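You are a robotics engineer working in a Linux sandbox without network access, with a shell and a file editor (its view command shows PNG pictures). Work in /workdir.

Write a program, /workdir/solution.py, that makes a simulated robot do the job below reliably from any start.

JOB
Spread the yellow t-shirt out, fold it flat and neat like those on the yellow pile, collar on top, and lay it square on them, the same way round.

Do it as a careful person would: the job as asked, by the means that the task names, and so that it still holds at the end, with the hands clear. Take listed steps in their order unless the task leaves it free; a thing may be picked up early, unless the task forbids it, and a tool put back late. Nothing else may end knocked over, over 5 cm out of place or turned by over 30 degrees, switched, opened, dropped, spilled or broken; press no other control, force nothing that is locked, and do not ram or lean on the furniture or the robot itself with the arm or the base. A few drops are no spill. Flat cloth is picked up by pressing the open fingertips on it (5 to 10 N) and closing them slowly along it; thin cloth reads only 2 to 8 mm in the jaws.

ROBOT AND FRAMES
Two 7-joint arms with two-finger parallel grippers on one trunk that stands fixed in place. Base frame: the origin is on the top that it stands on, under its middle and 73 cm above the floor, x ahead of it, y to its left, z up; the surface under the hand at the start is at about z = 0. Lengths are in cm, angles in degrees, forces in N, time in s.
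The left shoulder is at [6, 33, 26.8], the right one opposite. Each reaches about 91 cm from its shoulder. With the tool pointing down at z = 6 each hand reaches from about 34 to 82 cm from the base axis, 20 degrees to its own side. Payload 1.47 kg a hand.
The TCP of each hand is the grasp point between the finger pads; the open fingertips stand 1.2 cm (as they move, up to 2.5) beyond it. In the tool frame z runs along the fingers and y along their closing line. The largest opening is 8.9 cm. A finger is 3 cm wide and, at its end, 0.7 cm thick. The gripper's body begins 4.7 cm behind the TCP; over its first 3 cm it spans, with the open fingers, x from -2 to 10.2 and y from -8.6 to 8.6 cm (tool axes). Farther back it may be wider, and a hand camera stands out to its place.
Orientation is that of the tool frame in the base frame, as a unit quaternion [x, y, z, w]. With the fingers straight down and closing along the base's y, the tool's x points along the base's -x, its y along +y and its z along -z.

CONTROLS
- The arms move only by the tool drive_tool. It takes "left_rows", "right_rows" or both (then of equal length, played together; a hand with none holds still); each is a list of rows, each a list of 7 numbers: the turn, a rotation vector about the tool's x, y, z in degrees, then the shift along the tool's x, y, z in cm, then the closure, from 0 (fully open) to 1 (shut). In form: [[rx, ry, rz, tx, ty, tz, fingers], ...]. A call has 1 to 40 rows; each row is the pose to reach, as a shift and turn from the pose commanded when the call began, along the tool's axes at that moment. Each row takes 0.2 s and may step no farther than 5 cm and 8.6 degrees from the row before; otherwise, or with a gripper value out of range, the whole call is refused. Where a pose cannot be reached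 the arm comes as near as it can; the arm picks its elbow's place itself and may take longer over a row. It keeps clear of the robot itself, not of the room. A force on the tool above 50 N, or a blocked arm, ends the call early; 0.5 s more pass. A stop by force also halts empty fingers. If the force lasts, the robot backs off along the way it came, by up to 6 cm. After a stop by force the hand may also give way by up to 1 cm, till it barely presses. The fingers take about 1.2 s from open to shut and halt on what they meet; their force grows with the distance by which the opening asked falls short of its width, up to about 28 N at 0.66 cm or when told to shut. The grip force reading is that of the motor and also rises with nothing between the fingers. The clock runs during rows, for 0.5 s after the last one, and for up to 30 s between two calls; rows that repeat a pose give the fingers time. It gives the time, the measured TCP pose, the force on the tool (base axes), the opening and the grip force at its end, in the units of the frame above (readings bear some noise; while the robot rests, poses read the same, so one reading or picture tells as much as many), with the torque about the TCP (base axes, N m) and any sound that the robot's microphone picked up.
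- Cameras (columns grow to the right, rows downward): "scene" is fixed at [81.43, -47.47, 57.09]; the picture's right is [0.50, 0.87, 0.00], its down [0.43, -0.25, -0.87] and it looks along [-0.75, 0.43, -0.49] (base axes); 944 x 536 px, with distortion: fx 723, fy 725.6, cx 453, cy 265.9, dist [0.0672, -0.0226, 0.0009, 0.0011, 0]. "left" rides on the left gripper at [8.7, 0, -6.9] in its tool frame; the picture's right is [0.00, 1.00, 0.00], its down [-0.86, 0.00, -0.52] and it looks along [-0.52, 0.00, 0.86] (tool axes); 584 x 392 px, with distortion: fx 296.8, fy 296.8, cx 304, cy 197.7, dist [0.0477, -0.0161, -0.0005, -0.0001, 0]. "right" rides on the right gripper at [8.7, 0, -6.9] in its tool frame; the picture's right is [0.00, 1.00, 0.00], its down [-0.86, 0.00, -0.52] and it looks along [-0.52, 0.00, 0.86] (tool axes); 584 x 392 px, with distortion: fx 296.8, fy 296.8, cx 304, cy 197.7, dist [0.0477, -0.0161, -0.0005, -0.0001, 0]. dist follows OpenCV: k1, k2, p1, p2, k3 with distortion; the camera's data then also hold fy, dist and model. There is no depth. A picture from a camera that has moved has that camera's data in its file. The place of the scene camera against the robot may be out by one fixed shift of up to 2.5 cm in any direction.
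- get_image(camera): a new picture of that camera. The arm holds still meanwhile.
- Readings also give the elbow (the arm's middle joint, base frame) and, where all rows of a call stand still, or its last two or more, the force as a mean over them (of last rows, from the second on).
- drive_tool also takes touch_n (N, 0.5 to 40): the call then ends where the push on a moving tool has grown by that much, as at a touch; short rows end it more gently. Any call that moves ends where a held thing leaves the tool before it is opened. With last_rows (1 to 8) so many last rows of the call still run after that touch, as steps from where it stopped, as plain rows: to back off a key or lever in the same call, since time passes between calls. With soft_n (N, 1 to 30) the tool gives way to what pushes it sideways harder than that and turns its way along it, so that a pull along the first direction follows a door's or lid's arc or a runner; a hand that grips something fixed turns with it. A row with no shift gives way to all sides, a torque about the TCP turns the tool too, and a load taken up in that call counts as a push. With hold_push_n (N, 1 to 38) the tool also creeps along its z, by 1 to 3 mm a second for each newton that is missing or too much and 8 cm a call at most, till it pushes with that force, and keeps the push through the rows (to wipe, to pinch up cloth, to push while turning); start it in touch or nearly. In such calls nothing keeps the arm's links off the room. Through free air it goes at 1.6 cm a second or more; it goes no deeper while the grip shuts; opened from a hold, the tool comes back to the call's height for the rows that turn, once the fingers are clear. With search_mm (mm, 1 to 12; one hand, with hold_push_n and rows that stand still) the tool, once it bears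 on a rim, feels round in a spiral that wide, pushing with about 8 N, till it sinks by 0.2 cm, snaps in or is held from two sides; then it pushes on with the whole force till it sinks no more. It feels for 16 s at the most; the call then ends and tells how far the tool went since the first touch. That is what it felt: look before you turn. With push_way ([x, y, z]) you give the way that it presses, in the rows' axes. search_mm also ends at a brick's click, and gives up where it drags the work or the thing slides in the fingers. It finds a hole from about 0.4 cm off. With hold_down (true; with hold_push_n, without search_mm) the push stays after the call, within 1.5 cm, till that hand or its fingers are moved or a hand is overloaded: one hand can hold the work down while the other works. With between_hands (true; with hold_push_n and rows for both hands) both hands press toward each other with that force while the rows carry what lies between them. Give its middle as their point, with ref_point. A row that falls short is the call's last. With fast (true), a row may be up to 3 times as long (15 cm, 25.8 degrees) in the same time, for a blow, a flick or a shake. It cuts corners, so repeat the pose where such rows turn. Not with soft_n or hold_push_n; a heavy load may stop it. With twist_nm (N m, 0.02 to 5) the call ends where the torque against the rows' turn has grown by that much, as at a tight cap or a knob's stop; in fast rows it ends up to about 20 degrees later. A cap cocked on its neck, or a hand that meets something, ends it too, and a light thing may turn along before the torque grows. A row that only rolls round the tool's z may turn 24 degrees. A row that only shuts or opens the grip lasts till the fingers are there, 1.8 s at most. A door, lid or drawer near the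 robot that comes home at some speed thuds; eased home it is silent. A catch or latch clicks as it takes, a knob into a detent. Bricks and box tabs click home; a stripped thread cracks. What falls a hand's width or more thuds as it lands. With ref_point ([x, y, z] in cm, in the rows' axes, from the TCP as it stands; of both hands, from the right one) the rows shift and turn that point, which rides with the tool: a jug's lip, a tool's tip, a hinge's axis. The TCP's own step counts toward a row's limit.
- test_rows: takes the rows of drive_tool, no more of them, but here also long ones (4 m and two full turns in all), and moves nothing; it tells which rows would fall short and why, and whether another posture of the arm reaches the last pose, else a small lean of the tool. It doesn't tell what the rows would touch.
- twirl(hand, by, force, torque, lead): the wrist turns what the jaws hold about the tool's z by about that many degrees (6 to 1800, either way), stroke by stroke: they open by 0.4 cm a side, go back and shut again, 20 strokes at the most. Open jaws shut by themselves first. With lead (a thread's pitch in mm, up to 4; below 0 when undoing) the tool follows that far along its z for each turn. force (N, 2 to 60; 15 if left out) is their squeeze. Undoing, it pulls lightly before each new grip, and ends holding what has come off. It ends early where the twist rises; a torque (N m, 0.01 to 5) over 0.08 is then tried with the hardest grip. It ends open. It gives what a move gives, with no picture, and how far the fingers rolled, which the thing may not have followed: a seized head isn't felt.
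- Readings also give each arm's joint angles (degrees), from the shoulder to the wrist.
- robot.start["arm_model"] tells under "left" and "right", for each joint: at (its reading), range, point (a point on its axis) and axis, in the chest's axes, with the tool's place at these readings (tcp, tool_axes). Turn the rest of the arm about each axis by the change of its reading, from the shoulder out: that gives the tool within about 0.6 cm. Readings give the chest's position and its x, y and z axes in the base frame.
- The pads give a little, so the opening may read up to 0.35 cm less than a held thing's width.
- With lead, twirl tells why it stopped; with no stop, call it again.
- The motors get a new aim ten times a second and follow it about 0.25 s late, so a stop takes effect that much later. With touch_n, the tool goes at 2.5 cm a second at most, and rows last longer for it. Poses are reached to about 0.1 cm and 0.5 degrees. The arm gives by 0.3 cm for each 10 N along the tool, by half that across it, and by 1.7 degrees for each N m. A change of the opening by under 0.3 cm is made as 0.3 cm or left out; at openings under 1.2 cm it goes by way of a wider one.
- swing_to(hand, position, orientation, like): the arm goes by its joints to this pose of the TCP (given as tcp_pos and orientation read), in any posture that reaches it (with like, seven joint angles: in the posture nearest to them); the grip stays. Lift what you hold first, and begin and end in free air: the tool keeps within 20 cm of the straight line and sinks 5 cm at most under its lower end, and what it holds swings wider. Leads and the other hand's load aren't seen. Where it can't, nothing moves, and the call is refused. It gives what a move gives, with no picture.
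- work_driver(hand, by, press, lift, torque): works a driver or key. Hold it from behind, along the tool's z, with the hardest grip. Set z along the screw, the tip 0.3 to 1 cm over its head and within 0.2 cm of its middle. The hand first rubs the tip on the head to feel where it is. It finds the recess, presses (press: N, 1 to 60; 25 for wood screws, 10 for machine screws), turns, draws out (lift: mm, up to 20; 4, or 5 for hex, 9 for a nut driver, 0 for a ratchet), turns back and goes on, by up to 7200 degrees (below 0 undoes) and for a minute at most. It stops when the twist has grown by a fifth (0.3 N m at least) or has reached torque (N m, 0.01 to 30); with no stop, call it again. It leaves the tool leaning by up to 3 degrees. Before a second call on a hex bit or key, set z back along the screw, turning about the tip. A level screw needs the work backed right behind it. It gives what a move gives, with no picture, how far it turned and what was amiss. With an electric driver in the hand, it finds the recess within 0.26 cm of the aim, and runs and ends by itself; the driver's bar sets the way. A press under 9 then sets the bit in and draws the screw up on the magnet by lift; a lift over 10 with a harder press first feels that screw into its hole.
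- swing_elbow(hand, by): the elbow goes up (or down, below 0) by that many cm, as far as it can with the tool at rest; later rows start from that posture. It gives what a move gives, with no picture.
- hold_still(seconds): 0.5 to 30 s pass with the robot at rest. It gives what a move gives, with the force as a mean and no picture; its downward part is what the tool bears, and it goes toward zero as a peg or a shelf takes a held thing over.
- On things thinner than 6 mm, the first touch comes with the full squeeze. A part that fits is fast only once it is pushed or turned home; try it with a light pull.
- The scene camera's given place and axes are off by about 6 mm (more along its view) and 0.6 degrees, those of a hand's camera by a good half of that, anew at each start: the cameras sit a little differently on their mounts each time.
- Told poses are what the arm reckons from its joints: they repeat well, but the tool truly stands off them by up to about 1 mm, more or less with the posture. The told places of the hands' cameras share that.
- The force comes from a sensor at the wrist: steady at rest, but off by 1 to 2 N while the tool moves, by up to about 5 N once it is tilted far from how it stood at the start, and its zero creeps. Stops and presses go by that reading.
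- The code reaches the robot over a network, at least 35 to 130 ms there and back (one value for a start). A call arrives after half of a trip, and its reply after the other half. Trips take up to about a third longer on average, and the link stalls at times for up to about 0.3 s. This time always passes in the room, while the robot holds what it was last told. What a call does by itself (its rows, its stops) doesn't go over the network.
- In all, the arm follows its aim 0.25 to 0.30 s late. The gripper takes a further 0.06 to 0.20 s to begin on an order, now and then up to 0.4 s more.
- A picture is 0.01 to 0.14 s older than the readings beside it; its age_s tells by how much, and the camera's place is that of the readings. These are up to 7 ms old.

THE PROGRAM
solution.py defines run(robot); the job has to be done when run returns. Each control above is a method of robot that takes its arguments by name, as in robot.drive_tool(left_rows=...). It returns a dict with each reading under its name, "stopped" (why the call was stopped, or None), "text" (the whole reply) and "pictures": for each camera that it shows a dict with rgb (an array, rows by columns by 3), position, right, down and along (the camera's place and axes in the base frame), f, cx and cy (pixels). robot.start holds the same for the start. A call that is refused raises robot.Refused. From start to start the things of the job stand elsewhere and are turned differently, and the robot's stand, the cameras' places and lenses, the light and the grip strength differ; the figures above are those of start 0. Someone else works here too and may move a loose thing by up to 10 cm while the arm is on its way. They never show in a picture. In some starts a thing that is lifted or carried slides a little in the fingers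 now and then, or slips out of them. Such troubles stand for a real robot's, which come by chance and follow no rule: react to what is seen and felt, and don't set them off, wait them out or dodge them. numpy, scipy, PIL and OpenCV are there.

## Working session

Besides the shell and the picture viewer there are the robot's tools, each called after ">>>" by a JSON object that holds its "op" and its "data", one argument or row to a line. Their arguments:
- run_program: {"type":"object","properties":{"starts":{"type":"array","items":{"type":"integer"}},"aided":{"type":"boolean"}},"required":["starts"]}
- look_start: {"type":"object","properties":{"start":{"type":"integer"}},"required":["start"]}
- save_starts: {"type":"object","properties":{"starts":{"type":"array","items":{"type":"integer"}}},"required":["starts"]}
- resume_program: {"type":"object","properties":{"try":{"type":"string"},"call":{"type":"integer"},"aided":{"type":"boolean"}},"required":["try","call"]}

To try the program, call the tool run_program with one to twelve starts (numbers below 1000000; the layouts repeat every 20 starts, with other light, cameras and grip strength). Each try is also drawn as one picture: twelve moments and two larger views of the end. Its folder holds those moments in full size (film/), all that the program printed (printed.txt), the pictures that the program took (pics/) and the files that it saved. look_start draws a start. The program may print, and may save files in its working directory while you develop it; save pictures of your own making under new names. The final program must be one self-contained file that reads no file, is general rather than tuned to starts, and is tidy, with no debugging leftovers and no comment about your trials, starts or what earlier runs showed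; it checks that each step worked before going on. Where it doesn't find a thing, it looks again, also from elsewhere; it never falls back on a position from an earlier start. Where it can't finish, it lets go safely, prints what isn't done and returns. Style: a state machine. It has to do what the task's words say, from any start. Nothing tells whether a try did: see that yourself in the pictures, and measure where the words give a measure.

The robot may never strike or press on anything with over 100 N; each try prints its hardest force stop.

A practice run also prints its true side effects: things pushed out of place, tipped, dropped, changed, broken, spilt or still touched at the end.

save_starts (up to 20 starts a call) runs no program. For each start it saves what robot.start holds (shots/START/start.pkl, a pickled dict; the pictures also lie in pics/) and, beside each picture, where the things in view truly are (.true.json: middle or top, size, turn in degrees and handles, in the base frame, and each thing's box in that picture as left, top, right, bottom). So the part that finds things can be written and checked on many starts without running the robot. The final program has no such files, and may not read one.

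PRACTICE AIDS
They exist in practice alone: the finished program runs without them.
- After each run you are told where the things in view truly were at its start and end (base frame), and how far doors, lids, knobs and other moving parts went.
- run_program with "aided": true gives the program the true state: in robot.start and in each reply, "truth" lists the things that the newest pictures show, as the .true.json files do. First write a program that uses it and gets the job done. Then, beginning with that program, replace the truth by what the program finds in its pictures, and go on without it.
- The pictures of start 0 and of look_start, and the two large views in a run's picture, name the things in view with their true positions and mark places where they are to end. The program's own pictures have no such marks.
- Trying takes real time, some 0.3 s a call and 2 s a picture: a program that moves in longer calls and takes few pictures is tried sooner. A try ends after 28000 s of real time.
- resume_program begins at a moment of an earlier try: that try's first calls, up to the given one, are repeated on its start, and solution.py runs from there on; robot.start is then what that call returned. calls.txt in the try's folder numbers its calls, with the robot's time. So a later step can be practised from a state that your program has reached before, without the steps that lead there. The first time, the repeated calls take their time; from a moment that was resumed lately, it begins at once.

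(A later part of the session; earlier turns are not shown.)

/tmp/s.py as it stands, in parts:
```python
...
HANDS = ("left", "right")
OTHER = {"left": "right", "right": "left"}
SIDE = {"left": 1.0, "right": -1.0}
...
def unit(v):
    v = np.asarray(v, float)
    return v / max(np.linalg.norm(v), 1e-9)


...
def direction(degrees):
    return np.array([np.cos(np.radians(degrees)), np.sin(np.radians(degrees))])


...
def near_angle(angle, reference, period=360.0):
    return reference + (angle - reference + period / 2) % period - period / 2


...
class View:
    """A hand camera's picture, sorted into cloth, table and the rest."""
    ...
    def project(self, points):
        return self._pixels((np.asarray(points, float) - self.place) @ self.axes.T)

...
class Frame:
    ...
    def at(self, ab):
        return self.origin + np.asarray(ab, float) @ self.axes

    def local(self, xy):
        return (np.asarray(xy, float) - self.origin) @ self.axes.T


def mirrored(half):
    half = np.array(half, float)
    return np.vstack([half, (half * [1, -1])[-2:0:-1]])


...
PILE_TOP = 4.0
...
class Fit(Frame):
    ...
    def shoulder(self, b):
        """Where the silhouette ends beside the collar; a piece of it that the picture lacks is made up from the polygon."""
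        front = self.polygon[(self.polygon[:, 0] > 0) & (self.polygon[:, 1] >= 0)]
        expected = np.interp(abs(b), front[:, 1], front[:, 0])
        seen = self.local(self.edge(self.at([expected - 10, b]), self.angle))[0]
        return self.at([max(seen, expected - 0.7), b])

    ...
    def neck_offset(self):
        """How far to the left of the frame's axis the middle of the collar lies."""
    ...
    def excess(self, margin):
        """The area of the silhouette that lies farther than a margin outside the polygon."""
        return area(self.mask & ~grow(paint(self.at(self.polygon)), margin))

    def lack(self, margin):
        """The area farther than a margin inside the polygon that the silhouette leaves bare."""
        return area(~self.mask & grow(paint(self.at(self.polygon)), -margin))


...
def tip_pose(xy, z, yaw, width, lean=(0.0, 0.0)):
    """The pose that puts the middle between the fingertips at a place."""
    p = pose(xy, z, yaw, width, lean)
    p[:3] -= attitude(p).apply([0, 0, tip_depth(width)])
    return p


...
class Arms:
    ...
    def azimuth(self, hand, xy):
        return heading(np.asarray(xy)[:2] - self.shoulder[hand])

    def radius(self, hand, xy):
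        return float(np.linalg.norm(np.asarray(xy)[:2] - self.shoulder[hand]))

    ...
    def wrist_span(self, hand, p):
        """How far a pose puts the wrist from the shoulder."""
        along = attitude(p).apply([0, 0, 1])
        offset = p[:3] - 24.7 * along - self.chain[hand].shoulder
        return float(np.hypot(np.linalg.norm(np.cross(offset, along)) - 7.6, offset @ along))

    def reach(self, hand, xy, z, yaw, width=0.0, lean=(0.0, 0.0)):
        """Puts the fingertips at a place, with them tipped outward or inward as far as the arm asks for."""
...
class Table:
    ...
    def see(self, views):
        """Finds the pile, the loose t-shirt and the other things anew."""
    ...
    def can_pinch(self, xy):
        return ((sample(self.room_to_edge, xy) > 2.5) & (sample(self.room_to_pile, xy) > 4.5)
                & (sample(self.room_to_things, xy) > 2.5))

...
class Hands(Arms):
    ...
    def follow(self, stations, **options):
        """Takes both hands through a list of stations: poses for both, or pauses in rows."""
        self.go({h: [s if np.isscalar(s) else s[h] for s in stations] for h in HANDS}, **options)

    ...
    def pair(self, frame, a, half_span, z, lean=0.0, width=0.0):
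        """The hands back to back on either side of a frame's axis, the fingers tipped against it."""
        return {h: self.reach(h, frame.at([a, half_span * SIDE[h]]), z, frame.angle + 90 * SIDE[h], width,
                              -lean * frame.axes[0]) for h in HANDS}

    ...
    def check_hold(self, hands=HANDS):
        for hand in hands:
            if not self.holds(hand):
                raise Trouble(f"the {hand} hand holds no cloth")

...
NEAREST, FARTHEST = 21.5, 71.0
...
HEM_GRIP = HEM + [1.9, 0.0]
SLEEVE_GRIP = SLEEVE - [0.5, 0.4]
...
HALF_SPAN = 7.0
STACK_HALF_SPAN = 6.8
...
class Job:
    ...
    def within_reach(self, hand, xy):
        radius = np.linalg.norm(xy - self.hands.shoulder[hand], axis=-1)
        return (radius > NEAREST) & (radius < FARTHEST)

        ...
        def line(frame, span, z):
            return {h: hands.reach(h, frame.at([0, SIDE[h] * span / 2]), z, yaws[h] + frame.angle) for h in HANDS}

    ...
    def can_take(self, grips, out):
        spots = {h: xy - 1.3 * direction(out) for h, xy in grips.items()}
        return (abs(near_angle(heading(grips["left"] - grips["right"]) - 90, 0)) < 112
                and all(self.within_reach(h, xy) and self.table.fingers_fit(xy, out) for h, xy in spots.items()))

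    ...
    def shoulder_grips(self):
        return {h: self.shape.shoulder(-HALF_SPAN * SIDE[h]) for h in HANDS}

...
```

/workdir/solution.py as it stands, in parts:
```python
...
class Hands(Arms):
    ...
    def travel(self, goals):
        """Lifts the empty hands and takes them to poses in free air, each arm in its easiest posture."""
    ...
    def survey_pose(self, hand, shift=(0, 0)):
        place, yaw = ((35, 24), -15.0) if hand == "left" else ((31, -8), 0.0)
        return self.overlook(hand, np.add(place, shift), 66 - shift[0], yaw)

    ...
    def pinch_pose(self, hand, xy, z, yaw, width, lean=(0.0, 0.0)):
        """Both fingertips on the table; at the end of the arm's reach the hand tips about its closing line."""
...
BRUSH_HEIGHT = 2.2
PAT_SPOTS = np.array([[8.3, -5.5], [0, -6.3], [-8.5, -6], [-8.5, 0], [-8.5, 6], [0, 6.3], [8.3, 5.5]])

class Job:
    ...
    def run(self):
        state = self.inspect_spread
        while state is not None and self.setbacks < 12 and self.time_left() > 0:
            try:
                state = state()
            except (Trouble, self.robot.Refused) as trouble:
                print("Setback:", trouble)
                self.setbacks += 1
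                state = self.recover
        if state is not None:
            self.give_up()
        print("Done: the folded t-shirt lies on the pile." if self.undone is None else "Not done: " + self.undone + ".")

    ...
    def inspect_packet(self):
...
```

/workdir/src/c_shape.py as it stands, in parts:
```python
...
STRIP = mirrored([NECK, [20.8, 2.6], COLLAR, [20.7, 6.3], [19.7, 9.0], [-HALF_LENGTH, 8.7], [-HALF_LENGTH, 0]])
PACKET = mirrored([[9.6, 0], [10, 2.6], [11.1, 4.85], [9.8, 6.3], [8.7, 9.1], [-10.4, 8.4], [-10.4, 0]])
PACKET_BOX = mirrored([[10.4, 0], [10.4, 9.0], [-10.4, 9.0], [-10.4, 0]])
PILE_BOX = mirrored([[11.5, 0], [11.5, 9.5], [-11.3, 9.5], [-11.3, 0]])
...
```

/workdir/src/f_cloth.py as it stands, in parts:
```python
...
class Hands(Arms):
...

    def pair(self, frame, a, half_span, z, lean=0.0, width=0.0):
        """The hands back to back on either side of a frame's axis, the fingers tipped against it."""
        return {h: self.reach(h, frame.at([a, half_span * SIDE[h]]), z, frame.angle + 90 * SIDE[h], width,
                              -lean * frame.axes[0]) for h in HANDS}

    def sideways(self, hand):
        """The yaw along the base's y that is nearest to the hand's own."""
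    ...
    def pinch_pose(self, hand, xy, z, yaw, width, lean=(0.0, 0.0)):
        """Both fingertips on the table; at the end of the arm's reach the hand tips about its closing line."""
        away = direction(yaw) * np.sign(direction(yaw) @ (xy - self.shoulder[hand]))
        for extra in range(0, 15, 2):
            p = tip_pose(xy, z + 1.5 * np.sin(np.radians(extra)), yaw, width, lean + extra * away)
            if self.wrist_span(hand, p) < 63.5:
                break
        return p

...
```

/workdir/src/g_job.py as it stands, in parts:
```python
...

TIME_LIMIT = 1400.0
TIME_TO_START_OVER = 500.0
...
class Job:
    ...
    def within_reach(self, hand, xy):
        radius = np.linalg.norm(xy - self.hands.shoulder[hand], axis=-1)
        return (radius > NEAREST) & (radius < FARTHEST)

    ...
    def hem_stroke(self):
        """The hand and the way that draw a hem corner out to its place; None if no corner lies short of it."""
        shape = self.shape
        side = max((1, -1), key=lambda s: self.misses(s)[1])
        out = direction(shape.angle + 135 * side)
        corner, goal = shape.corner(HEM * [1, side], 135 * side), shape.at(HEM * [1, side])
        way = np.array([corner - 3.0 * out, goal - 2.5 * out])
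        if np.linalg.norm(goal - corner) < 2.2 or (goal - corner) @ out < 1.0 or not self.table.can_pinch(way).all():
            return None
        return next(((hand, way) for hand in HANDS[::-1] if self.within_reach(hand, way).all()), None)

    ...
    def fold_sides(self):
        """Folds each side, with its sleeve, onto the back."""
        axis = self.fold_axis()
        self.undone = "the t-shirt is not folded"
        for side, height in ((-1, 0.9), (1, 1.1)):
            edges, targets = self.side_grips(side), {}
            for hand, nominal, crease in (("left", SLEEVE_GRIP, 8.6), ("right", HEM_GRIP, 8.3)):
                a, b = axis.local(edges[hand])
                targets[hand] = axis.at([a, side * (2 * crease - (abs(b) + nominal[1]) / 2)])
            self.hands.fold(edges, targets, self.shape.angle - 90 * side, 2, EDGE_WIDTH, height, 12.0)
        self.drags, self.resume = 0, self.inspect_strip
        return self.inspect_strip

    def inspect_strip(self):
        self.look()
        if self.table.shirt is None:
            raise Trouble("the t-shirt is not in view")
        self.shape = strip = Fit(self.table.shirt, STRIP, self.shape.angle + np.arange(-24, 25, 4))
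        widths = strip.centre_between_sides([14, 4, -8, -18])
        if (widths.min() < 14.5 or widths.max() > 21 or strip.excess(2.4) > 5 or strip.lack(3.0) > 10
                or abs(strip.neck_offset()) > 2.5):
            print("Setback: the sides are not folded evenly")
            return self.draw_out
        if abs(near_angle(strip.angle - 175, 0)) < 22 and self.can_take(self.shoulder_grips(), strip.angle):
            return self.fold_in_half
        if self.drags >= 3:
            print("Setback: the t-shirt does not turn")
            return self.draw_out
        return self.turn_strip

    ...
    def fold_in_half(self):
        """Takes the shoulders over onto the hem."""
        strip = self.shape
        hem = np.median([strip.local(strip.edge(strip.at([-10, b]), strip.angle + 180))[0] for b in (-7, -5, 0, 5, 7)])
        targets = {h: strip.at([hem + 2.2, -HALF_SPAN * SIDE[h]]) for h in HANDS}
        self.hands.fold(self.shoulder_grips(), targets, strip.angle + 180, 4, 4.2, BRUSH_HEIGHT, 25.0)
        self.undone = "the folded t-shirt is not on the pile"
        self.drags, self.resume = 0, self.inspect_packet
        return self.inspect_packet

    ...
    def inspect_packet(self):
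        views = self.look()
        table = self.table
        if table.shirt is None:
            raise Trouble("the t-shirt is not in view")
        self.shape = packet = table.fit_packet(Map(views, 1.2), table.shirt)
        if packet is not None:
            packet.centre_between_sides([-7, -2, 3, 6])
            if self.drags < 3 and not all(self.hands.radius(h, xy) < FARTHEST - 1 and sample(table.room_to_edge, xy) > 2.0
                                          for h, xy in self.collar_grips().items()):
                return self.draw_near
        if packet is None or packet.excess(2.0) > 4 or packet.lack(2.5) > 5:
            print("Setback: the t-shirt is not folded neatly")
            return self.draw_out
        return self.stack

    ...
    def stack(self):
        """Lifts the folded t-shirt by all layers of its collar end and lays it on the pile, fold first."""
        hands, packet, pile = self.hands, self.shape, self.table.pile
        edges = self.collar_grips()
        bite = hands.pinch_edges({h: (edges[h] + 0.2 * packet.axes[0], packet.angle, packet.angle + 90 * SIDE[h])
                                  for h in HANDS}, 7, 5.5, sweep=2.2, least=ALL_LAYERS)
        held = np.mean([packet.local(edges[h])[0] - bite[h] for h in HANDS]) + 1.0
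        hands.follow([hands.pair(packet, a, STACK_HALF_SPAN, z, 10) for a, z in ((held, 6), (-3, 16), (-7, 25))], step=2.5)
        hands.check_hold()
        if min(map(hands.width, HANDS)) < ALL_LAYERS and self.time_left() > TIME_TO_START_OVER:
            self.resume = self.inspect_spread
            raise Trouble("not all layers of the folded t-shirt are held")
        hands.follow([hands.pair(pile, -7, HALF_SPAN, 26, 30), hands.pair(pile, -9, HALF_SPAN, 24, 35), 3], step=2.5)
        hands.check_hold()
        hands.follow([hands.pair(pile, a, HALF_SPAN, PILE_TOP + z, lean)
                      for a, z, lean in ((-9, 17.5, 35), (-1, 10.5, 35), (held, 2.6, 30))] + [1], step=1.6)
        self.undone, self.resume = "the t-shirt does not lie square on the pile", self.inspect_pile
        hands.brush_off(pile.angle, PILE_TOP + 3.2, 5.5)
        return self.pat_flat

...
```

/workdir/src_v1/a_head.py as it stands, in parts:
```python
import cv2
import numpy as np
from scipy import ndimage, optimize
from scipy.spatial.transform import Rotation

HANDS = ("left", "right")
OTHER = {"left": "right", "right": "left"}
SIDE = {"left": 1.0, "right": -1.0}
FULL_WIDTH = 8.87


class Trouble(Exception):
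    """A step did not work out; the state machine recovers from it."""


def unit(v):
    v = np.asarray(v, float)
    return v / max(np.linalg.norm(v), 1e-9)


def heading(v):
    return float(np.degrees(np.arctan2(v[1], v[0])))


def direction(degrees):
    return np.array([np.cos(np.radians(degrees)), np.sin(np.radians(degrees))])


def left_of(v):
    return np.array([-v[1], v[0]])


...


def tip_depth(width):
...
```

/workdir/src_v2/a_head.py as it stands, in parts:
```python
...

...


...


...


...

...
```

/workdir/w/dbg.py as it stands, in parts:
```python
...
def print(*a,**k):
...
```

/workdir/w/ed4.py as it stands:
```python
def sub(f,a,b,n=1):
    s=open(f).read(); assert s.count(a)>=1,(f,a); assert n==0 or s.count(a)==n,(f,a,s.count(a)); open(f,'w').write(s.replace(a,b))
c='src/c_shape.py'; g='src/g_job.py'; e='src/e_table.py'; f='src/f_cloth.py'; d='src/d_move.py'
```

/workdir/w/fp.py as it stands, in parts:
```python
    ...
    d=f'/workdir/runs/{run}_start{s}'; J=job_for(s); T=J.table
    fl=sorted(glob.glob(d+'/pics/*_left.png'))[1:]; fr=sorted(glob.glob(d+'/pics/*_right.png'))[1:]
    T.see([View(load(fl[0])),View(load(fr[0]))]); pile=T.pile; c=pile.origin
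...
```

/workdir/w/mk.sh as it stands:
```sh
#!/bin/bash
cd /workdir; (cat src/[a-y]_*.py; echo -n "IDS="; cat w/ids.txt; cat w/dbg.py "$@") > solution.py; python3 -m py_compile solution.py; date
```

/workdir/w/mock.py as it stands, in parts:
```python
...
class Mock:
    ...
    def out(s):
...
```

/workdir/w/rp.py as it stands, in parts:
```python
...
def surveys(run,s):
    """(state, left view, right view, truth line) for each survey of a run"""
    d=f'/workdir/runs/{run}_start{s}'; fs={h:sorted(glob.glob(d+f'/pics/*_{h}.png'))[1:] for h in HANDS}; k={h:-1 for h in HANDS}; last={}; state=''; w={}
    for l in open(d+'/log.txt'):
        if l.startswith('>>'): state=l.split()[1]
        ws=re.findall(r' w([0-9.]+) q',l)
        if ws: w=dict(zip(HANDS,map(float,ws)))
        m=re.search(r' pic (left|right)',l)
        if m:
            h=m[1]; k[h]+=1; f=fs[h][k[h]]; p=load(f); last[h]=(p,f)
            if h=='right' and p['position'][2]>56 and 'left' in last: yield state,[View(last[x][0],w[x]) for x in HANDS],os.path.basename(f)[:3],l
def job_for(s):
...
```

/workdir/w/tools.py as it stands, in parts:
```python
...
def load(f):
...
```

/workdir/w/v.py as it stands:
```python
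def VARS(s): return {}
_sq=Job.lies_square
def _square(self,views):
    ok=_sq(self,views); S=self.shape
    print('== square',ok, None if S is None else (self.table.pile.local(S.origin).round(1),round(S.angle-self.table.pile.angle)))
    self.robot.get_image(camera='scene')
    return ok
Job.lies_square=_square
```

View /workdir/w/m.png

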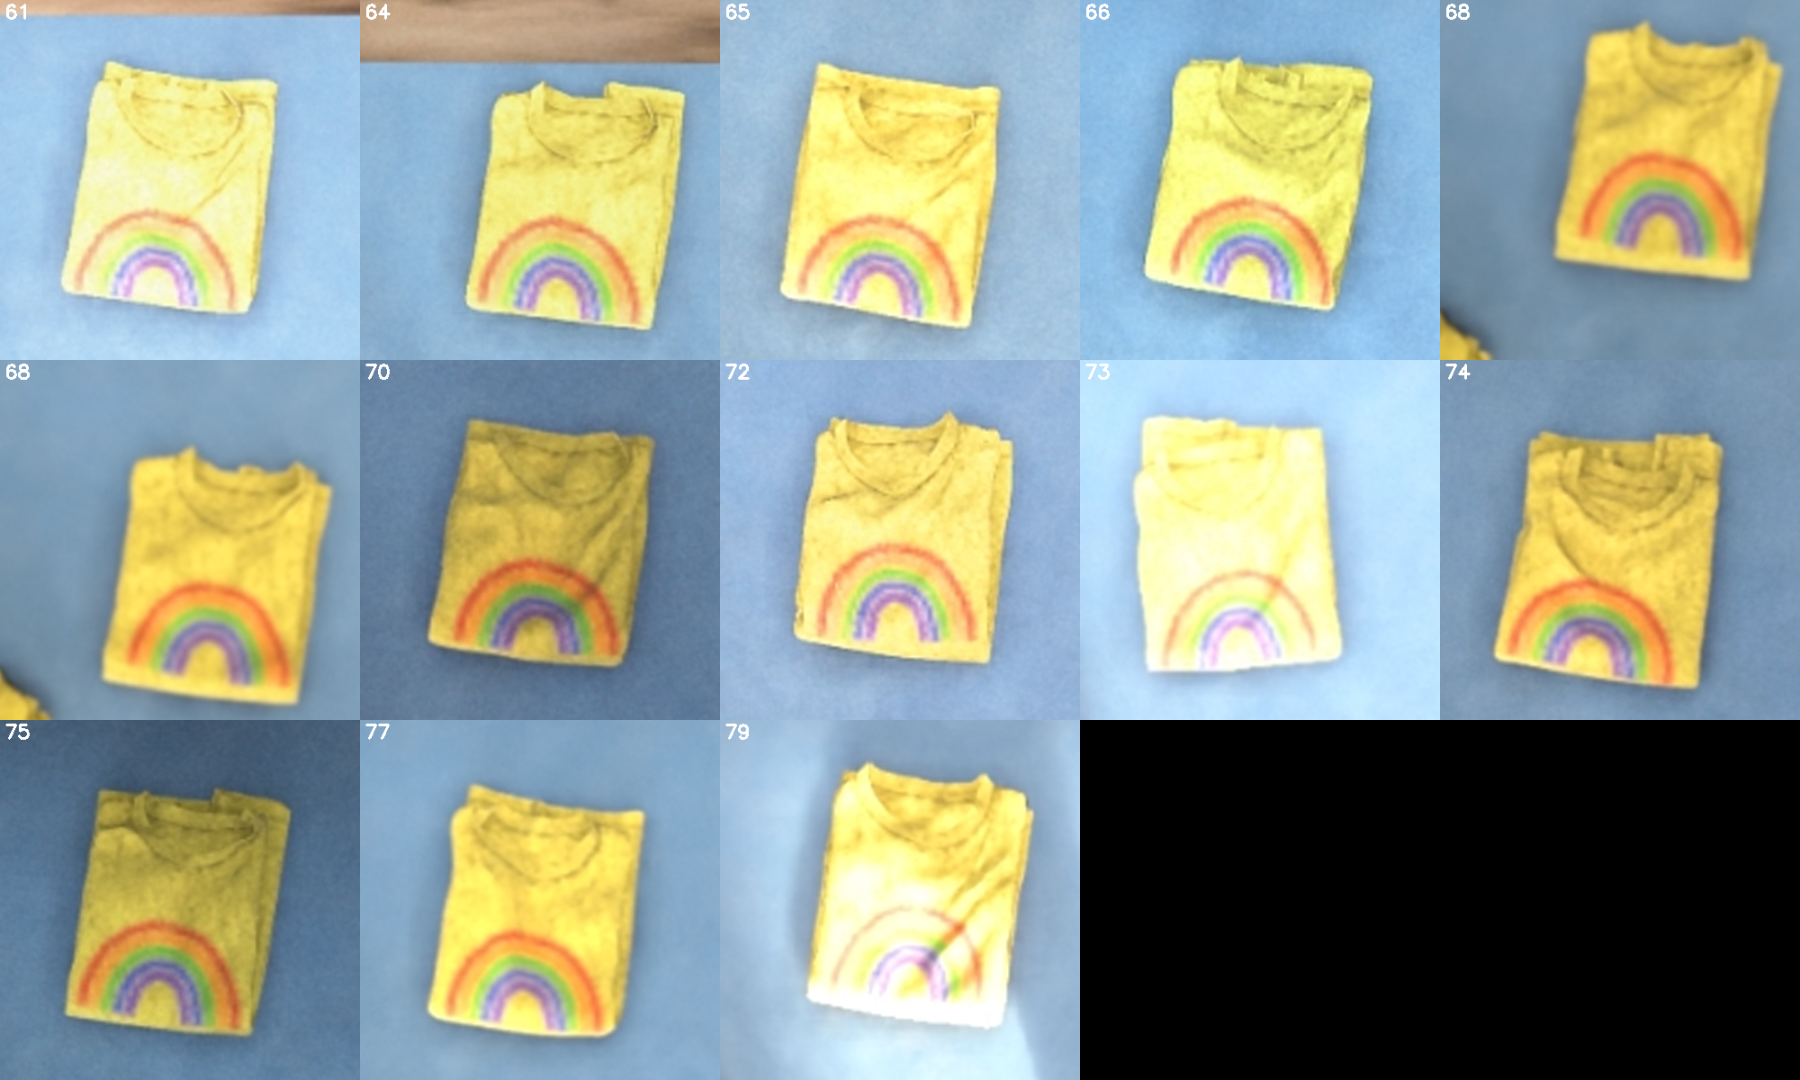

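```bash
cd /workdir; rm -rf src_v6; cp -r src src_v6
for f in runs/02[3467]_start*/log.txt; do awk '/^>>/{st=$2} /^== fit/&&st=="inspect_packet"{match($0,/excess \[[^]]*\]/); print substr($0,RSTART+7,RLENGTH-7)}' $f | tail -1 | awk -F, -v n=${f:5:11} '$3>0.2{print n,$0}'; done
python3 - <<'E'
exec(open('w/ed4.py').read())
sub(g,'TIME_LIMIT = 1400.0','TIME_LIMIT = 1800.0')
sub(g,'''        radius = np.linalg.norm(xy - self.hands.shoulder[hand], axis=-1)
        return (radius > NEAREST) & (radius < FARTHEST)''','''        own, other = (np.linalg.norm(xy - self.hands.shoulder[h], axis=-1) for h in (hand, OTHER[hand]))
        return (np.minimum(own, other) > NEAREST) & (own < FARTHEST)''')
sub(g,'''        if np.linalg.norm(goal - corner) < 2.2 or (goal - corner) @ out < 1.0 or not self.table.can_pinch(way).all():
            return None
        return next(((hand, way) for hand in HANDS[::-1] if self.within_reach(hand, way).all()), None)''','''        hand = min(HANDS, key=lambda h: self.hands.radius(h, corner))
        short = np.linalg.norm(goal - corner) > 2.2 and (goal - corner) @ out > 1.0
        return (hand, way) if short and np.all(self.table.can_pinch(way) & self.within_reach(hand, way)) else None''')
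sub(g,'(("left", SLEEVE_GRIP, 8.6), ("right", HEM_GRIP, 8.3))','(("left", SLEEVE_GRIP, 9.0), ("right", HEM_GRIP, 8.7))')
sub(g,'strip.at([hem + 2.2,','strip.at([hem + 1.7,')
sub(g,'''        if (widths.min() < 14.5 or widths.max() > 21 or strip.excess(2.4) > 5 or strip.lack(3.0) > 10
                or abs(strip.neck_offset()) > 2.5):
            print("Setback: the sides are not folded evenly")
            return self.draw_out
        if abs(near_angle(strip.angle - 175, 0)) < 22 and self.can_take(self.shoulder_grips(), strip.angle):
''','''        turned = abs(near_angle(strip.angle - 175, 0)) < 22
        if (widths.min() < 14.5 or not 16.2 < widths.mean() < 20.5 or widths.max() > 21
                or strip.excess(2.4) > 5 or strip.lack(3.0) > 10 or abs(strip.neck_offset()) > (1.8 if turned else 2.7)):
            print("Setback: the sides are not folded evenly")
            return self.draw_out
        if turned and self.can_take(self.shoulder_grips(), strip.angle):
''')
sub(g,'packet.excess(2.0) > 4 or','packet.excess(2.0) > 2 or')
sub(g,'''        held = np.mean([packet.local(edges[h])[0] - bite[h] for h in HANDS]) + 1.0
        hands.follow([hands.pair(packet, a, STACK_HALF_SPAN, z, 10) for a, z in ((held, 6), (-3, 16), (-7, 25))], step=2.5)
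        hands.check_hold()
''','''        left, right = (packet.local(edges[h])[0] - bite[h] + 1.0 for h in HANDS)
        held, slant = (left + right) / 2, (left - right) / 2

        def carry(frame, floor, half_span, stations):
            """The hands back to back, one as much farther along the cloth than the other as when they took it."""
            def poses(a, z, lean):
                ahead, up = slant * unit([a + FOLD_END, z])
                return {h: hands.reach(h, frame.at([a + ahead * SIDE[h], half_span * SIDE[h]]), floor + z + up * SIDE[h],
                                       frame.angle + 90 * SIDE[h], 0.0, -lean * frame.axes[0]) for h in HANDS}
            return [poses(*station) for station in stations]

        hands.follow(carry(packet, 0.0, STACK_HALF_SPAN, [(held, 6, 10), (-3, 16, 10), (-7, 25, 10)]), step=2.5)
        hands.check_hold()
''')
sub(g,'''        hands.follow([hands.pair(pile, -7, HALF_SPAN, 26, 30), hands.pair(pile, -9, HALF_SPAN, 24, 35), 3], step=2.5)
        hands.check_hold()
        hands.follow([hands.pair(pile, a, HALF_SPAN, PILE_TOP + z, lean)
                      for a, z, lean in ((-9, 17.5, 35), (-1, 10.5, 35), (held, 2.6, 30))] + [1], step=1.6)
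''','''        hands.follow(carry(pile, PILE_TOP, HALF_SPAN, [(-7, 22, 30), (-9, 20, 35)]) + [3], step=2.5)
        hands.check_hold()
        hands.follow(carry(pile, PILE_TOP, HALF_SPAN, [(-9, 17.5, 35), (-1, 10.5, 35), (held + 0.3, 2.6, 30)]) + [1], step=1.6)
''')
sub(f,'''    def pair(self, frame, a, half_span, z, lean=0.0, width=0.0):
        """The hands back to back on either side of a frame's axis, the fingers tipped against it."""
        return {h: self.reach(h, frame.at([a, half_span * SIDE[h]]), z, frame.angle + 90 * SIDE[h], width,
                              -lean * frame.axes[0]) for h in HANDS}

''','')
sub(f,'''        """Both fingertips on the table; at the end of the arm's reach the hand tips about its closing line."""
''','''        """Both fingertips on the table.

        Near its shoulder the hand leans a little away from it; at the end of its reach it tips about its closing line.
        """
        cramp = np.clip(13.7 - self.wrist_span(hand, tip_pose(xy, z, yaw, width, lean)), 0.0, 2.0)
        lean = lean - 2.1 * cramp * direction(self.azimuth(hand, xy))
''')
sub(c,'''PACKET = mirrored([[9.6, 0], [10, 2.6], [11.1, 4.85], [9.8, 6.3], [8.7, 9.1], [-10.4, 8.4], [-10.4, 0]])
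PACKET_BOX = mirrored([[10.4, 0], [10.4, 9.0], [-10.4, 9.0], [-10.4, 0]])''','''FOLD_END = 10.4
PACKET = mirrored([[9.6, 0], [10, 2.6], [11.1, 4.85], [9.8, 6.3], [8.7, 9.1], [-FOLD_END, 8.4], [-FOLD_END, 0]])
PACKET_BOX = mirrored([[FOLD_END, 0], [FOLD_END, 9.0], [-FOLD_END, 9.0], [-FOLD_END, 0]])''')
E
grep -n "pair(" src/*.py; w/mk.sh w/x1.py w/v.py; cat w/mock.py | head -70
```

```text
023_start11 [5.875, 1.8125, 0.25, 0.0]
024_start14 [7.6875, 3.75, 1.0, 0.0]
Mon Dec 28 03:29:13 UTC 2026
import sys,json,pickle,numpy as np,cv2
sys.path.insert(0,'/workdir/w')
from L import Kin,Cam,Rot
class Refused(Exception): pass
class Mock:
    Refused=Refused
    def __init__(s,sid,aided=True,polys=None):
        s.start=pickle.load(open(f'/workdir/shots/{sid}/start.pkl','rb'))
        s.things=json.load(open(f'/workdir/shots/{sid}/pics/000_scene.true.json'))['things']
        if aided: s.start['truth']=s.things
        s.aided=aided
        s.S={k:v for k,v in s.start.items() if k not in('pictures','arm_model')}
        s.kin={h:Kin(s.start,h) for h in('left','right')}
        s.q={h:np.radians(s.S[h+'_joint angles']) for h in s.kin}
        s.polys=polys; s.hook=None
    def out(s):
        o=dict(s.S); o['stopped']=None; o['text']=''; o['pictures']={}; return o
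    def setp(s,h,p,r,fresh=False):
        q,e=s.kin[h].ik(p,r,None if fresh else s.q[h],60 if fresh else 25); s.q[h]=q
        if e>.6:
            q,e=s.kin[h].ik(p,r,None,60); s.q[h]=q
        if e>.6: print('   !!unreachable',h,np.round(p,1),round(e,1),np.degrees(q).round())
        s.S[h+'_tcp_pos']=np.round(p,2).tolist(); s.S[h+'_orientation']=r.as_quat().tolist(); s.S[h+'_joint angles']=np.degrees(q).round(1).tolist()
    def body(s,h):
        t,R,P,A=s.kin[h].fk(s.q[h]); L=lambda a,b,r,n=5:[(a+(b-a)*u,r) for u in np.linspace(0,1,n)]
        return L(P[0]*[1,1,0],P[1],6)+L(P[1],P[3],5.5)+L(P[3],P[4],5)+L(P[6],t-R[:,2]*9,4.8)+L(t-R[:,2]*7-R[:,1]*4,t-R[:,2]*7+R[:,1]*4,3,3)+[(t+R[:,0]*8.7-R[:,2]*7.5,2.2),(t,2)]
    def check(s):
        a,b=s.body('left'),s.body('right')
        g=min(np.linalg.norm(p-q)-r-w for p,r in a for q,w in b)
        if g<2: print('   !!arms close',round(g,1),s.S['left_tcp_pos'],s.S['right_tcp_pos'])
        for B in (a,b):
            g=min(np.linalg.norm(p-q)-r-w for p,r in B[:5] for q,w in B[15:])
            if g<1: print('   !!self close',round(g,1),B[-1][0].round(1))
    def swing_to(s,hand,position,orientation,like=None):
        s.setp(hand,np.array(position),Rot.from_quat(orientation),True); s.S['clock']+=3; s.check(); return s.out()
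    def hold_still(s,seconds): s.S['clock']+=seconds; return s.out()
    def drive_tool(s,left_rows=None,right_rows=None,fast=False,touch_n=None,**kw):
        R={h:r for h,r in(('left',left_rows),('right',right_rows)) if r}
        assert len({len(r) for r in R.values()})==1
        base={h:(np.array(s.S[h+'_tcp_pos']),Rot.from_quat(s.S[h+'_orientation'])) for h in R}
        prev={h:np.zeros(7) for h in R}; n=len(next(iter(R.values()))); assert n<=40
        for i in range(n):
            for h in R:
                r=np.array(R[h][i]); k=3 if fast else 1; assert 0<=r[6]<=1
                if np.linalg.norm(r[3:6]-prev[h][3:6])>5*k or np.degrees((Rot.from_rotvec(prev[h][:3],degrees=True).inv()*Rot.from_rotvec(r[:3],degrees=True)).magnitude())>8.6*k: raise Refused(f'step {h} {i} {r} {prev[h]}')
                prev[h]=r; s.setp(h,base[h][0]+base[h][1].apply(r[3:6]),base[h][1]*Rot.from_rotvec(r[:3],degrees=True))
                s.S[h+'_grip_width']=max(.35,round(8.87*(1-r[6]),2))
            s.S['clock']=round(s.S['clock']+.2,1); s.check()
            if touch_n and len(R)==2 and s.taut():
                o=s.out(); o['stopped']='touch'; return o
        s.S['clock']=round(s.S['clock']+.5,1)
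        return s.out()
    def get_image(s,camera):
        d=dict(s.start['pictures'][camera])
        if camera!='scene':
            r=Rot.from_quat(s.S[camera+'_orientation'])
            d.update(position=np.array(s.S[camera+'_tcp_pos'])+r.apply([8.7,0,-6.9]),right=r.apply([0,1,0]),down=r.apply([-.857,0,-.516]),along=r.apply([-.516,0,.857]))
            c=Cam(d); im=np.zeros_like(d['rgb']); im[:]=(170,120,80)
            def fill(P,z,col):
                P=np.array(P,float); Q=np.vstack([np.linspace(a,b,20) for a,b in zip(P,np.roll(P,-1,0))])
                cv2.fillPoly(im,[np.clip(c.px(np.c_[Q,np.full(len(Q),z)]),-5000,5000).astype(np.int32)],col)
            T={t['name']:t for t in s.things[::-1]}; cx,cy,_=T['gift candle']['centre']
            fill([(cx-66,cy-36),(cx+16,cy-36),(cx+16,cy+84),(cx-66,cy+84)],0,(110,150,200))
            for n in('gift candle','gift candle tin','candle tin lid'):
                fill([np.array(T[n]['centre'][:2])+3*np.array([np.cos(a),np.sin(a)]) for a in np.arange(0,6.2,.5)],1,(200,110,60))
            p=T['folded yellow t-shirt']; a=np.radians(p['yaw']+90); u=np.array([np.cos(a),np.sin(a)]); w=np.array([-u[1],u[0]])
            fill([np.array(p['centre'][:2])+i*11*u+j*9*w for i,j in((1,1),(1,-1),(-1,-1),(-1,1))],4,(225,195,70))
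            for P in (s.hook(s) if s.hook else [np.array(T['yellow t-shirt']['corners'])[:,:2]]): fill(P,.4,(225,195,70))
            d['rgb']=im
        o=s.out(); o['pictures']={camera:d}; return o
```

```bash
cd /workdir/w; cat > sv.py <<'E'
from rp import *
# sv.py RUN starts : the last scene picture (or film end), cropped round the pile
run=sys.argv[1]; ims=[]
for s in sys.argv[2:]:
    d=f'/workdir/runs/{run}_start{s}'; J=job_for(s); T=J.table
    fl=sorted(glob.glob(d+'/pics/*_left.png'))[1:]; fr=sorted(glob.glob(d+'/pics/*_right.png'))[1:]
    T.see([View(load(fl[0])),View(load(fr[0]))]); c=T.pile.origin
    fs=sorted(glob.glob(d+'/pics/*_scene.png')); v=View(load(fs[-1])); u=v.project(np.r_[c,4]); im=cv2.imread(fs[-1])
    if len(fs)<2:
        f=sorted(glob.glob(d+'/film/*'))[-1]; im2=cv2.imread(f); im=cv2.resize(im2,im.shape[1::-1])
    k=22/np.linalg.norm(np.r_[c,4]-v.place)*723*.8; M=np.array([[225/k,0,225-u[0]*225/k],[0,225/k,170-u[1]*225/k]])
    im=cv2.warpAffine(im,M,(450,340),flags=cv2.INTER_CUBIC); cv2.putText(im,s,(5,20),0,.7,(0,0,255),2); ims.append(im)
while len(ims)%4: ims.append(ims[0]*0)
cv2.imwrite('m.png',np.vstack([np.hstack(ims[i:i+4]) for i in range(0,len(ims),4)]))
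E
python3 sv.py 033 61 64 65 66 68 70 72 73 74 75 77 79; ls ../runs/033_start61/film
```

```text
00_0s.png
01_30s.png
02_63s.png
03_90s.png
04_135s.png
05_177s.png
06_249s.png
07_308s.png
08_383s.png
09_490s.png
10_644s.png
11_748s.png
```

View /workdir/w/m.png

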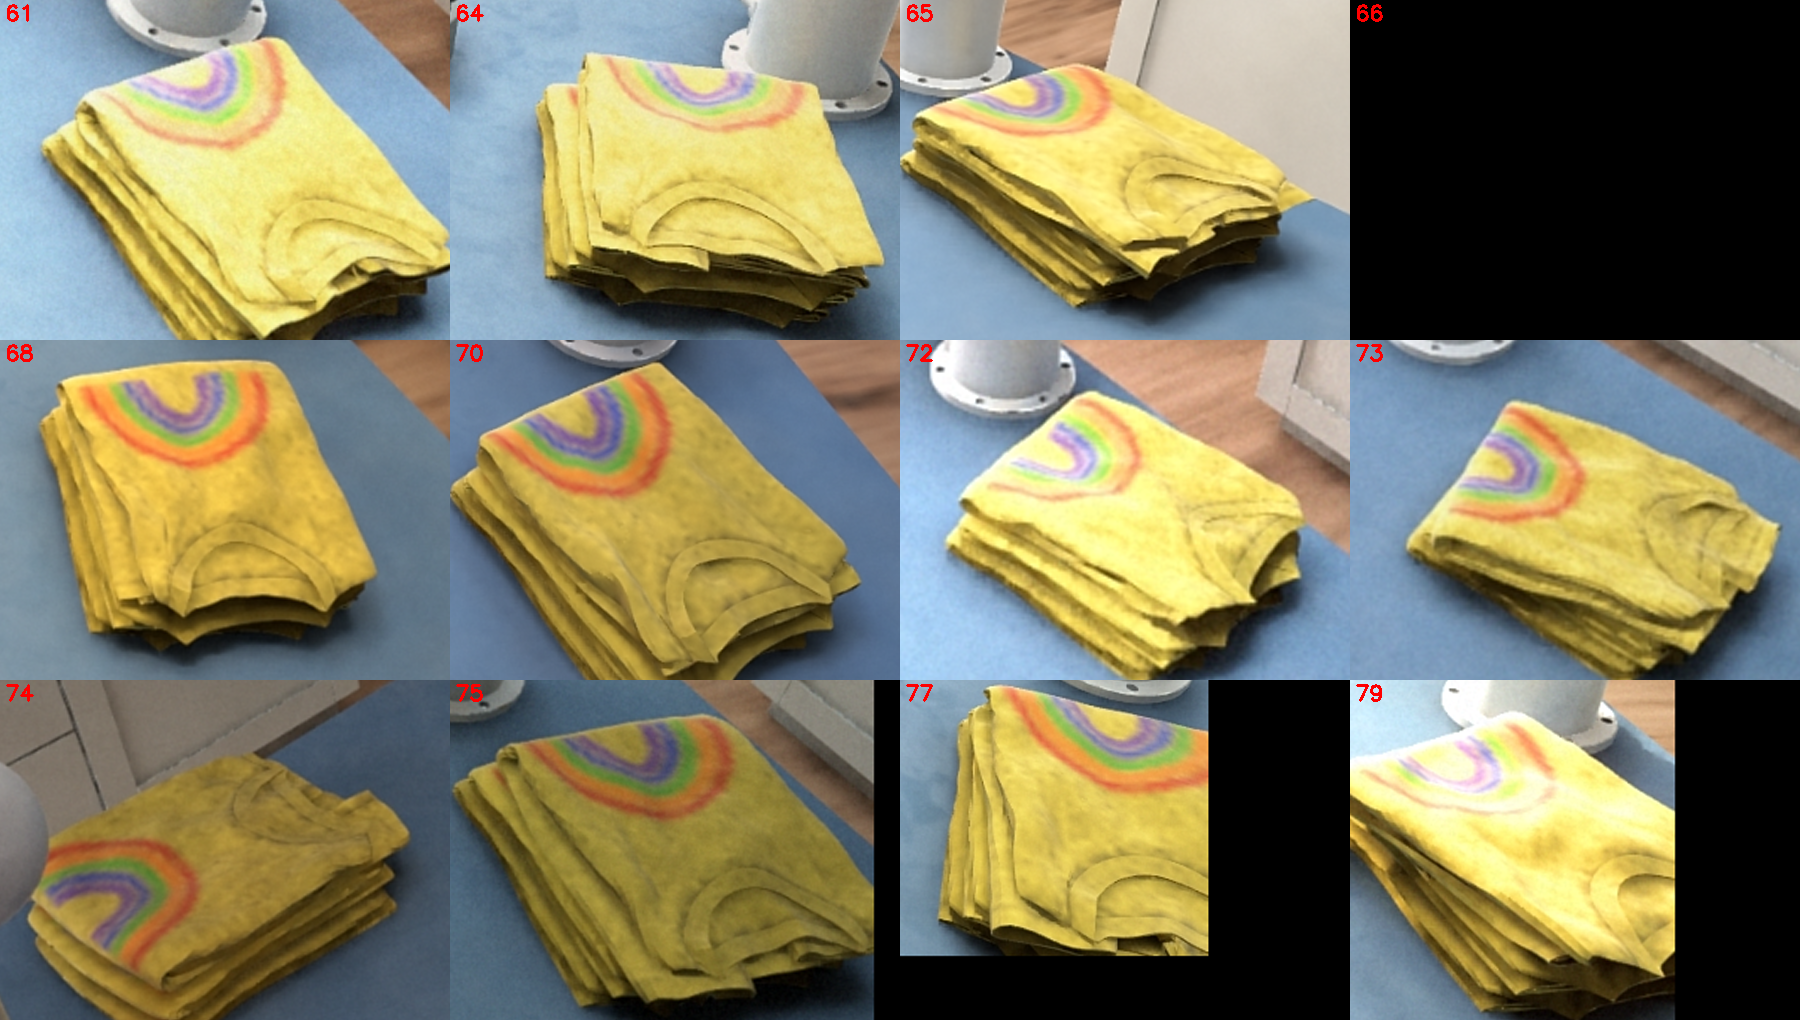

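```bash
cd /workdir; python3 - <<'E'
exec(open('w/ed4.py').read())
sub(g,'[0, 6.3], [8.3, 5.5]])','[0, 6.3], [8.3, 5.5], [8.0, 0]])')
E
w/mk.sh w/x1.py w/v.py; cd w; cat > v20.py <<'E'
from rp import *
import mock
G={}; exec(compile(open('/workdir/solution.py').read(),'solution.py','exec'),G); G['print']=print
for s in (64,73):
    R=mock.Mock(s%20); J=G['Job'](R); S=list(surveys('033',s)); J.table.see(S[0][1])
    V=[x[1] for x in S if x[0]=='inspect_packet'][-1]
    J.hands.travel({h:J.hands.survey_pose(h) for h in HANDS})
    J.survey=lambda:V
    nxt=J.inspect_packet(); G['ALL_LAYERS']=.3
    f=J.hands.follow
    def fol(st,**k):
        for x in st:
            if not np.isscalar(x): print('   ',[(np.round(J.table.pile.local(x[h][:2]),1).tolist(),round(x[h][2],1)) for h in HANDS])
        f(st,**k)
    J.hands.follow=fol
    nxt=nxt(); nxt()
H=J.hands
for r in (21.5,22,23,25):
    p=H.pinch_pose('right',H.shoulder['right']+[r,-3],0,90,3.4,np.array([3.9,0])); print(r,p.round(1),round(H.wrist_span('right',p),2))
p=H.pinch_pose('right',H.shoulder['right']+[21.5,0],0,90,4); print(p.round(1),round(H.wrist_span('right',p),2))
E
python3 v20.py 2>&1 | sed 's/np.float64//g' | cut -c1-200
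cat > v21.py <<'E'
from rp import *
import mock
G={}; exec(compile(open('/workdir/solution.py').read(),'solution.py','exec'),G); G['print']=lambda *a,**k:None
for s in sys.argv[1:]:
    R=mock.Mock(int(s)%20); J=G['Job'](R); out=[]
    for i,(st,V,n,l) in enumerate(surveys('033',s)):
        J.survey=lambda:V
        if st=='inspect_pile': continue
        if st=='inspect_strip' and out[-1][1]=='turn_strip': J.shape=G['Frame']((0,0),172)
        out.append((i,getattr(J,st)().__name__))
    print(s,' '.join(f'{i}:{n}' for i,n in out))
E
for s in 64 65 70 75; do python3 v21.py $s & done; wait
```

```text
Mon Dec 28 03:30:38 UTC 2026
>> inspect_packet t=5
== fit [ 48.8 -10.2] -9 share 0.89 excess [2.4375, 0.4375, 0.0, 0.0] lack [0.0, 0.0, 0.0] w [16.9 17.  17.3] neck 0
>> stack t=5
    [([35.4, -14.3], (8.0)), ([37.8, -27.9], (8.8))]
    [([26.8, -14.4], (17.3)), ([27.9, -27.9], (19.5))]
    [([23.1, -14.4], (26.2)), ([23.6, -28.0], (28.6))]
    [([-6.0, 7.0], (26.9)), ([-5.6, -7.0], (29.3))]
    [([-7.7, 7.0], (24.7)), ([-7.5, -7.0], (27.2))]
    [([-7.7, 7.0], (22.2)), ([-7.5, -7.0], (24.7))]
    [([-0.4, 7.0], (15.6)), ([1.2, -7.0], (17.4))]
    [([6.5, 7.0], (8.5)), ([9.0, -7.0], (8.9))]
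    [([5.8, 7.0], (9.9)), ([8.3, -7.0], (9.9))]
    [([10.8, 7.0], (9.7)), ([13.3, -7.0], (9.7))]
    [([11.5, 7.0], (12.2)), ([14.0, -7.0], (12.2))]
>> pat_flat t=30
   !!unreachable left [14.5 17.1  9.5] 4.0 [ 62. -60.  -0. 179.  -0.  58.  52.]
   !!unreachable left [14.5 17.1  8.4] 5.7 [ 62. -58.  -0. 179.  -0.  55.  52.]
   !!unreachable left [14.5 17.1  7.3] 7.2 [ 62. -56.  -0. 179.  -0.  51.  52.]
   !!unreachable left [14.5 17.1 10.1] 3.0 [ 62. -61.  -0. 179.  -0.  59.  52.]
   !!unreachable left [15.7 22.8  9.5] 3.4 [ 46. -63.  -0. 179.  -0.  69.  37.]
   !!unreachable left [15.7 22.8  8.4] 5.1 [ 46. -62.  -0. 179.  -0.  66.  37.]
   !!unreachable left [15.7 22.8  7.3] 6.8 [ 46. -60.  -0. 179.  -0.  63.  37.]
   !!unreachable left [15.7 22.8 10.1] 2.3 [ 46. -64.  -0. 179.  -0.  71.  37.]
>> inspect_packet t=5
== fit [50.2 -4.9] 5 share 0.8 excess [5.8125, 1.8125, 0.0625, 0.0] lack [0.0, 0.0, 0.0] w [17.  17.2 17.2] neck 0
>> stack t=5
    [([21.4, -21.5], (8.7)), ([18.4, -34.8], (8.1))]
    [([10.9, -20.3], (19.1)), ([8.7, -33.7], (17.7))]
    [([6.7, -19.8], (28.2)), ([5.0, -33.3], (26.6))]
    [([-5.7, 7.0], (28.9)), ([-5.9, -7.0], (27.3))]
    [([-7.6, 7.0], (26.8)), ([-7.7, -7.0], (25.2))]
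    [([-7.5, 7.0], (24.3)), ([-7.7, -7.0], (22.7))]
    [([0.9, 7.0], (17.1)), ([-0.1, -7.0], (15.9))]
    [([9.4, 7.0], (8.8)), ([7.8, -7.0], (8.6))]
    [([8.7, 7.0], (9.9)), ([7.1, -7.0], (9.9))]
    [([13.7, 7.0], (9.7)), ([12.1, -7.0], (9.7))]
    [([14.4, 7.0], (12.2)), ([12.8, -7.0], (12.2))]
>> pat_flat t=29
   !!unreachable left [23.3 23.7  8.4] 1.8 [ 28. -49.   0. 179.   0.  49.  39.]
   !!unreachable left [23.3 23.7  7.3] 3.0 [ 28. -47.   0. 179.   0.  45.  39.]
21.5 [ 27.4 -36.    2.4  90.    1.    0.4   3.4] 13.67
22 [ 27.9 -36.    2.4  90.    2.    0.3   3.4] 13.68
23 [ 28.8 -36.    2.4  90.    3.9   0.    3.4] 13.78
25 [ 30.8 -36.    2.4  90.    3.9   0.    3.4] 15.77
[ 27.5 -33.    2.4  90.    0.    0.    4. ] 13.9
75 0:draw_out 1:take_edge 2:smooth_hem 3:fold_sides 4:turn_strip 5:fold_in_half 6:stack
70 0:draw_out 1:take_edge 2:smooth_hem 3:smooth_hem 4:smooth_hem 5:take_edge 6:take_edge 7:take_edge 8:take_edge 9:take_edge 10:smooth_hem 11:smooth_hem 12:fold_sides 13:turn_strip 14:fold_in_half 15:stack
64 0:draw_out 1:take_edge 2:smooth_hem 3:take_edge 4:take_edge 5:smooth_hem 6:take_edge 7:smooth_hem 8:take_edge 9:take_edge 10:take_edge 11:take_edge 12:take_edge 13:fold_sides 14:take_edge 15:draw_out 16:draw_out 17:fold_sides 18:turn_strip 19:fold_in_half 20:stack
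65 0:draw_out 1:take_edge 2:smooth_hem 3:smooth_hem 4:smooth_hem 5:smooth_hem 6:smooth_hem 7:take_edge 8:take_edge 9:take_edge 10:take_edge 11:take_edge 12:smooth_hem 13:take_edge 14:take_edge 15:smooth_hem 16:smooth_hem 17:take_edge 18:smooth_hem 19:fold_sides 20:take_edge 21:smooth_hem 22:fold_sides 23:turn_strip 24:fold_in_half 25:stack
```

```bash
cd /workdir; python3 - <<'E'
exec(open('w/ed4.py').read())
sub(g,'''            except (Trouble, self.robot.Refused) as trouble:
                print("Setback:", trouble)
                self.setbacks += 1''','''            except (Trouble, ValueError, self.robot.Refused) as trouble:
                print("Setback:", trouble)
                self.setbacks += 1''')
E
head -3 src/a_head.py; cat src/[a-y]_*.py > solution.py; python3 -m py_compile solution.py; python3 - <<'E'
import ast,re
s=open('solution.py').read(); t=ast.parse(s)
names=[n.name for n in ast.walk(t) if isinstance(n,(ast.FunctionDef,ast.ClassDef))]+[x.id for n in t.body if isinstance(n,ast.Assign) for tt in n.targets for x in ast.walk(tt) if isinstance(x,ast.Name)]
attrs={x.attr for x in ast.walk(t) if isinstance(x,ast.Attribute) and isinstance(x.ctx,ast.Store)}
print([n for n in set(names)|attrs if len(re.findall(r'\b'+n+r'\b',s))<2])
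print(max(map(len,s.split('\n'))),[i+1 for i,l in enumerate(s.split('\n')) if len(l)>125], len(s.split('\n')))
print([l.strip() for l in s.split('\n') if '#' in l or 'print(' in l or 'open(' in l])
E
sed -n '/    def stack/,/    def pat_flat/p' solution.py
```

```text
import cv2
import numpy as np
from scipy import ndimage, optimize
[]
132 [386, 843, 1036, 1169, 1378, 1399, 1408] 1466
['# ---------------------------------------------------------------- seeing', '# ---------------------------------------------------------------- shapes', '# ---------------------------------------------------------------- moving', '# ---------------------------------------------------------------- the table', '# ---------------------------------------------------------------- handling cloth', '# ---------------------------------------------------------------- the job', 'print("Setback:", trouble)', 'print("Done: the folded t-shirt lies on the pile." if self.undone is None else "Not done: " + self.undone + ".")', '# ------------------------------------------------------------ spreading', '# ------------------------------------------------------------ folding', 'print("Setback: the sides are not folded evenly")', 'print("Setback: the t-shirt does not turn")', '# ------------------------------------------------------------ stacking', 'print("Setback: the t-shirt is not folded neatly")', 'print("Setback:", self.undone)', '# ------------------------------------------------------------ setbacks', 'print("Setback:", trouble)']
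    def stack(self):
        """Lifts the folded t-shirt by all layers of its collar end and lays it on the pile, fold first."""
        hands, packet, pile = self.hands, self.shape, self.table.pile
        edges = self.collar_grips()
        bite = hands.pinch_edges({h: (edges[h] + 0.2 * packet.axes[0], packet.angle, packet.angle + 90 * SIDE[h])
                                  for h in HANDS}, 7, 5.5, sweep=2.2, least=ALL_LAYERS)
        left, right = (packet.local(edges[h])[0] - bite[h] + 1.0 for h in HANDS)
        held, slant = (left + right) / 2, (left - right) / 2

        def carry(frame, floor, half_span, stations):
            """The hands back to back, one as much farther along the cloth than the other as when they took it."""
            def poses(a, z, lean):
                ahead, up = slant * unit([a + FOLD_END, z])
                return {h: hands.reach(h, frame.at([a + ahead * SIDE[h], half_span * SIDE[h]]), floor + z + up * SIDE[h],
                                       frame.angle + 90 * SIDE[h], 0.0, -lean * frame.axes[0]) for h in HANDS}
            return [poses(*station) for station in stations]

        hands.follow(carry(packet, 0.0, STACK_HALF_SPAN, [(held, 6, 10), (-3, 16, 10), (-7, 25, 10)]), step=2.5)
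        hands.check_hold()
        if min(map(hands.width, HANDS)) < ALL_LAYERS and self.time_left() > TIME_TO_START_OVER:
            self.resume = self.inspect_spread
            raise Trouble("not all layers of the folded t-shirt are held")
        hands.follow(carry(pile, PILE_TOP, HALF_SPAN, [(-7, 22, 30), (-9, 20, 35)]) + [3], step=2.5)
        hands.check_hold()
        hands.follow(carry(pile, PILE_TOP, HALF_SPAN, [(-9, 17.5, 35), (-1, 10.5, 35), (held + 0.3, 2.6, 30)]) + [1], step=1.6)
        self.undone, self.resume = "the t-shirt does not lie square on the pile", self.inspect_pile
        hands.brush_off(pile.angle, PILE_TOP + 3.2, 5.5)
        return self.pat_flat

    def pat_flat(self):
```

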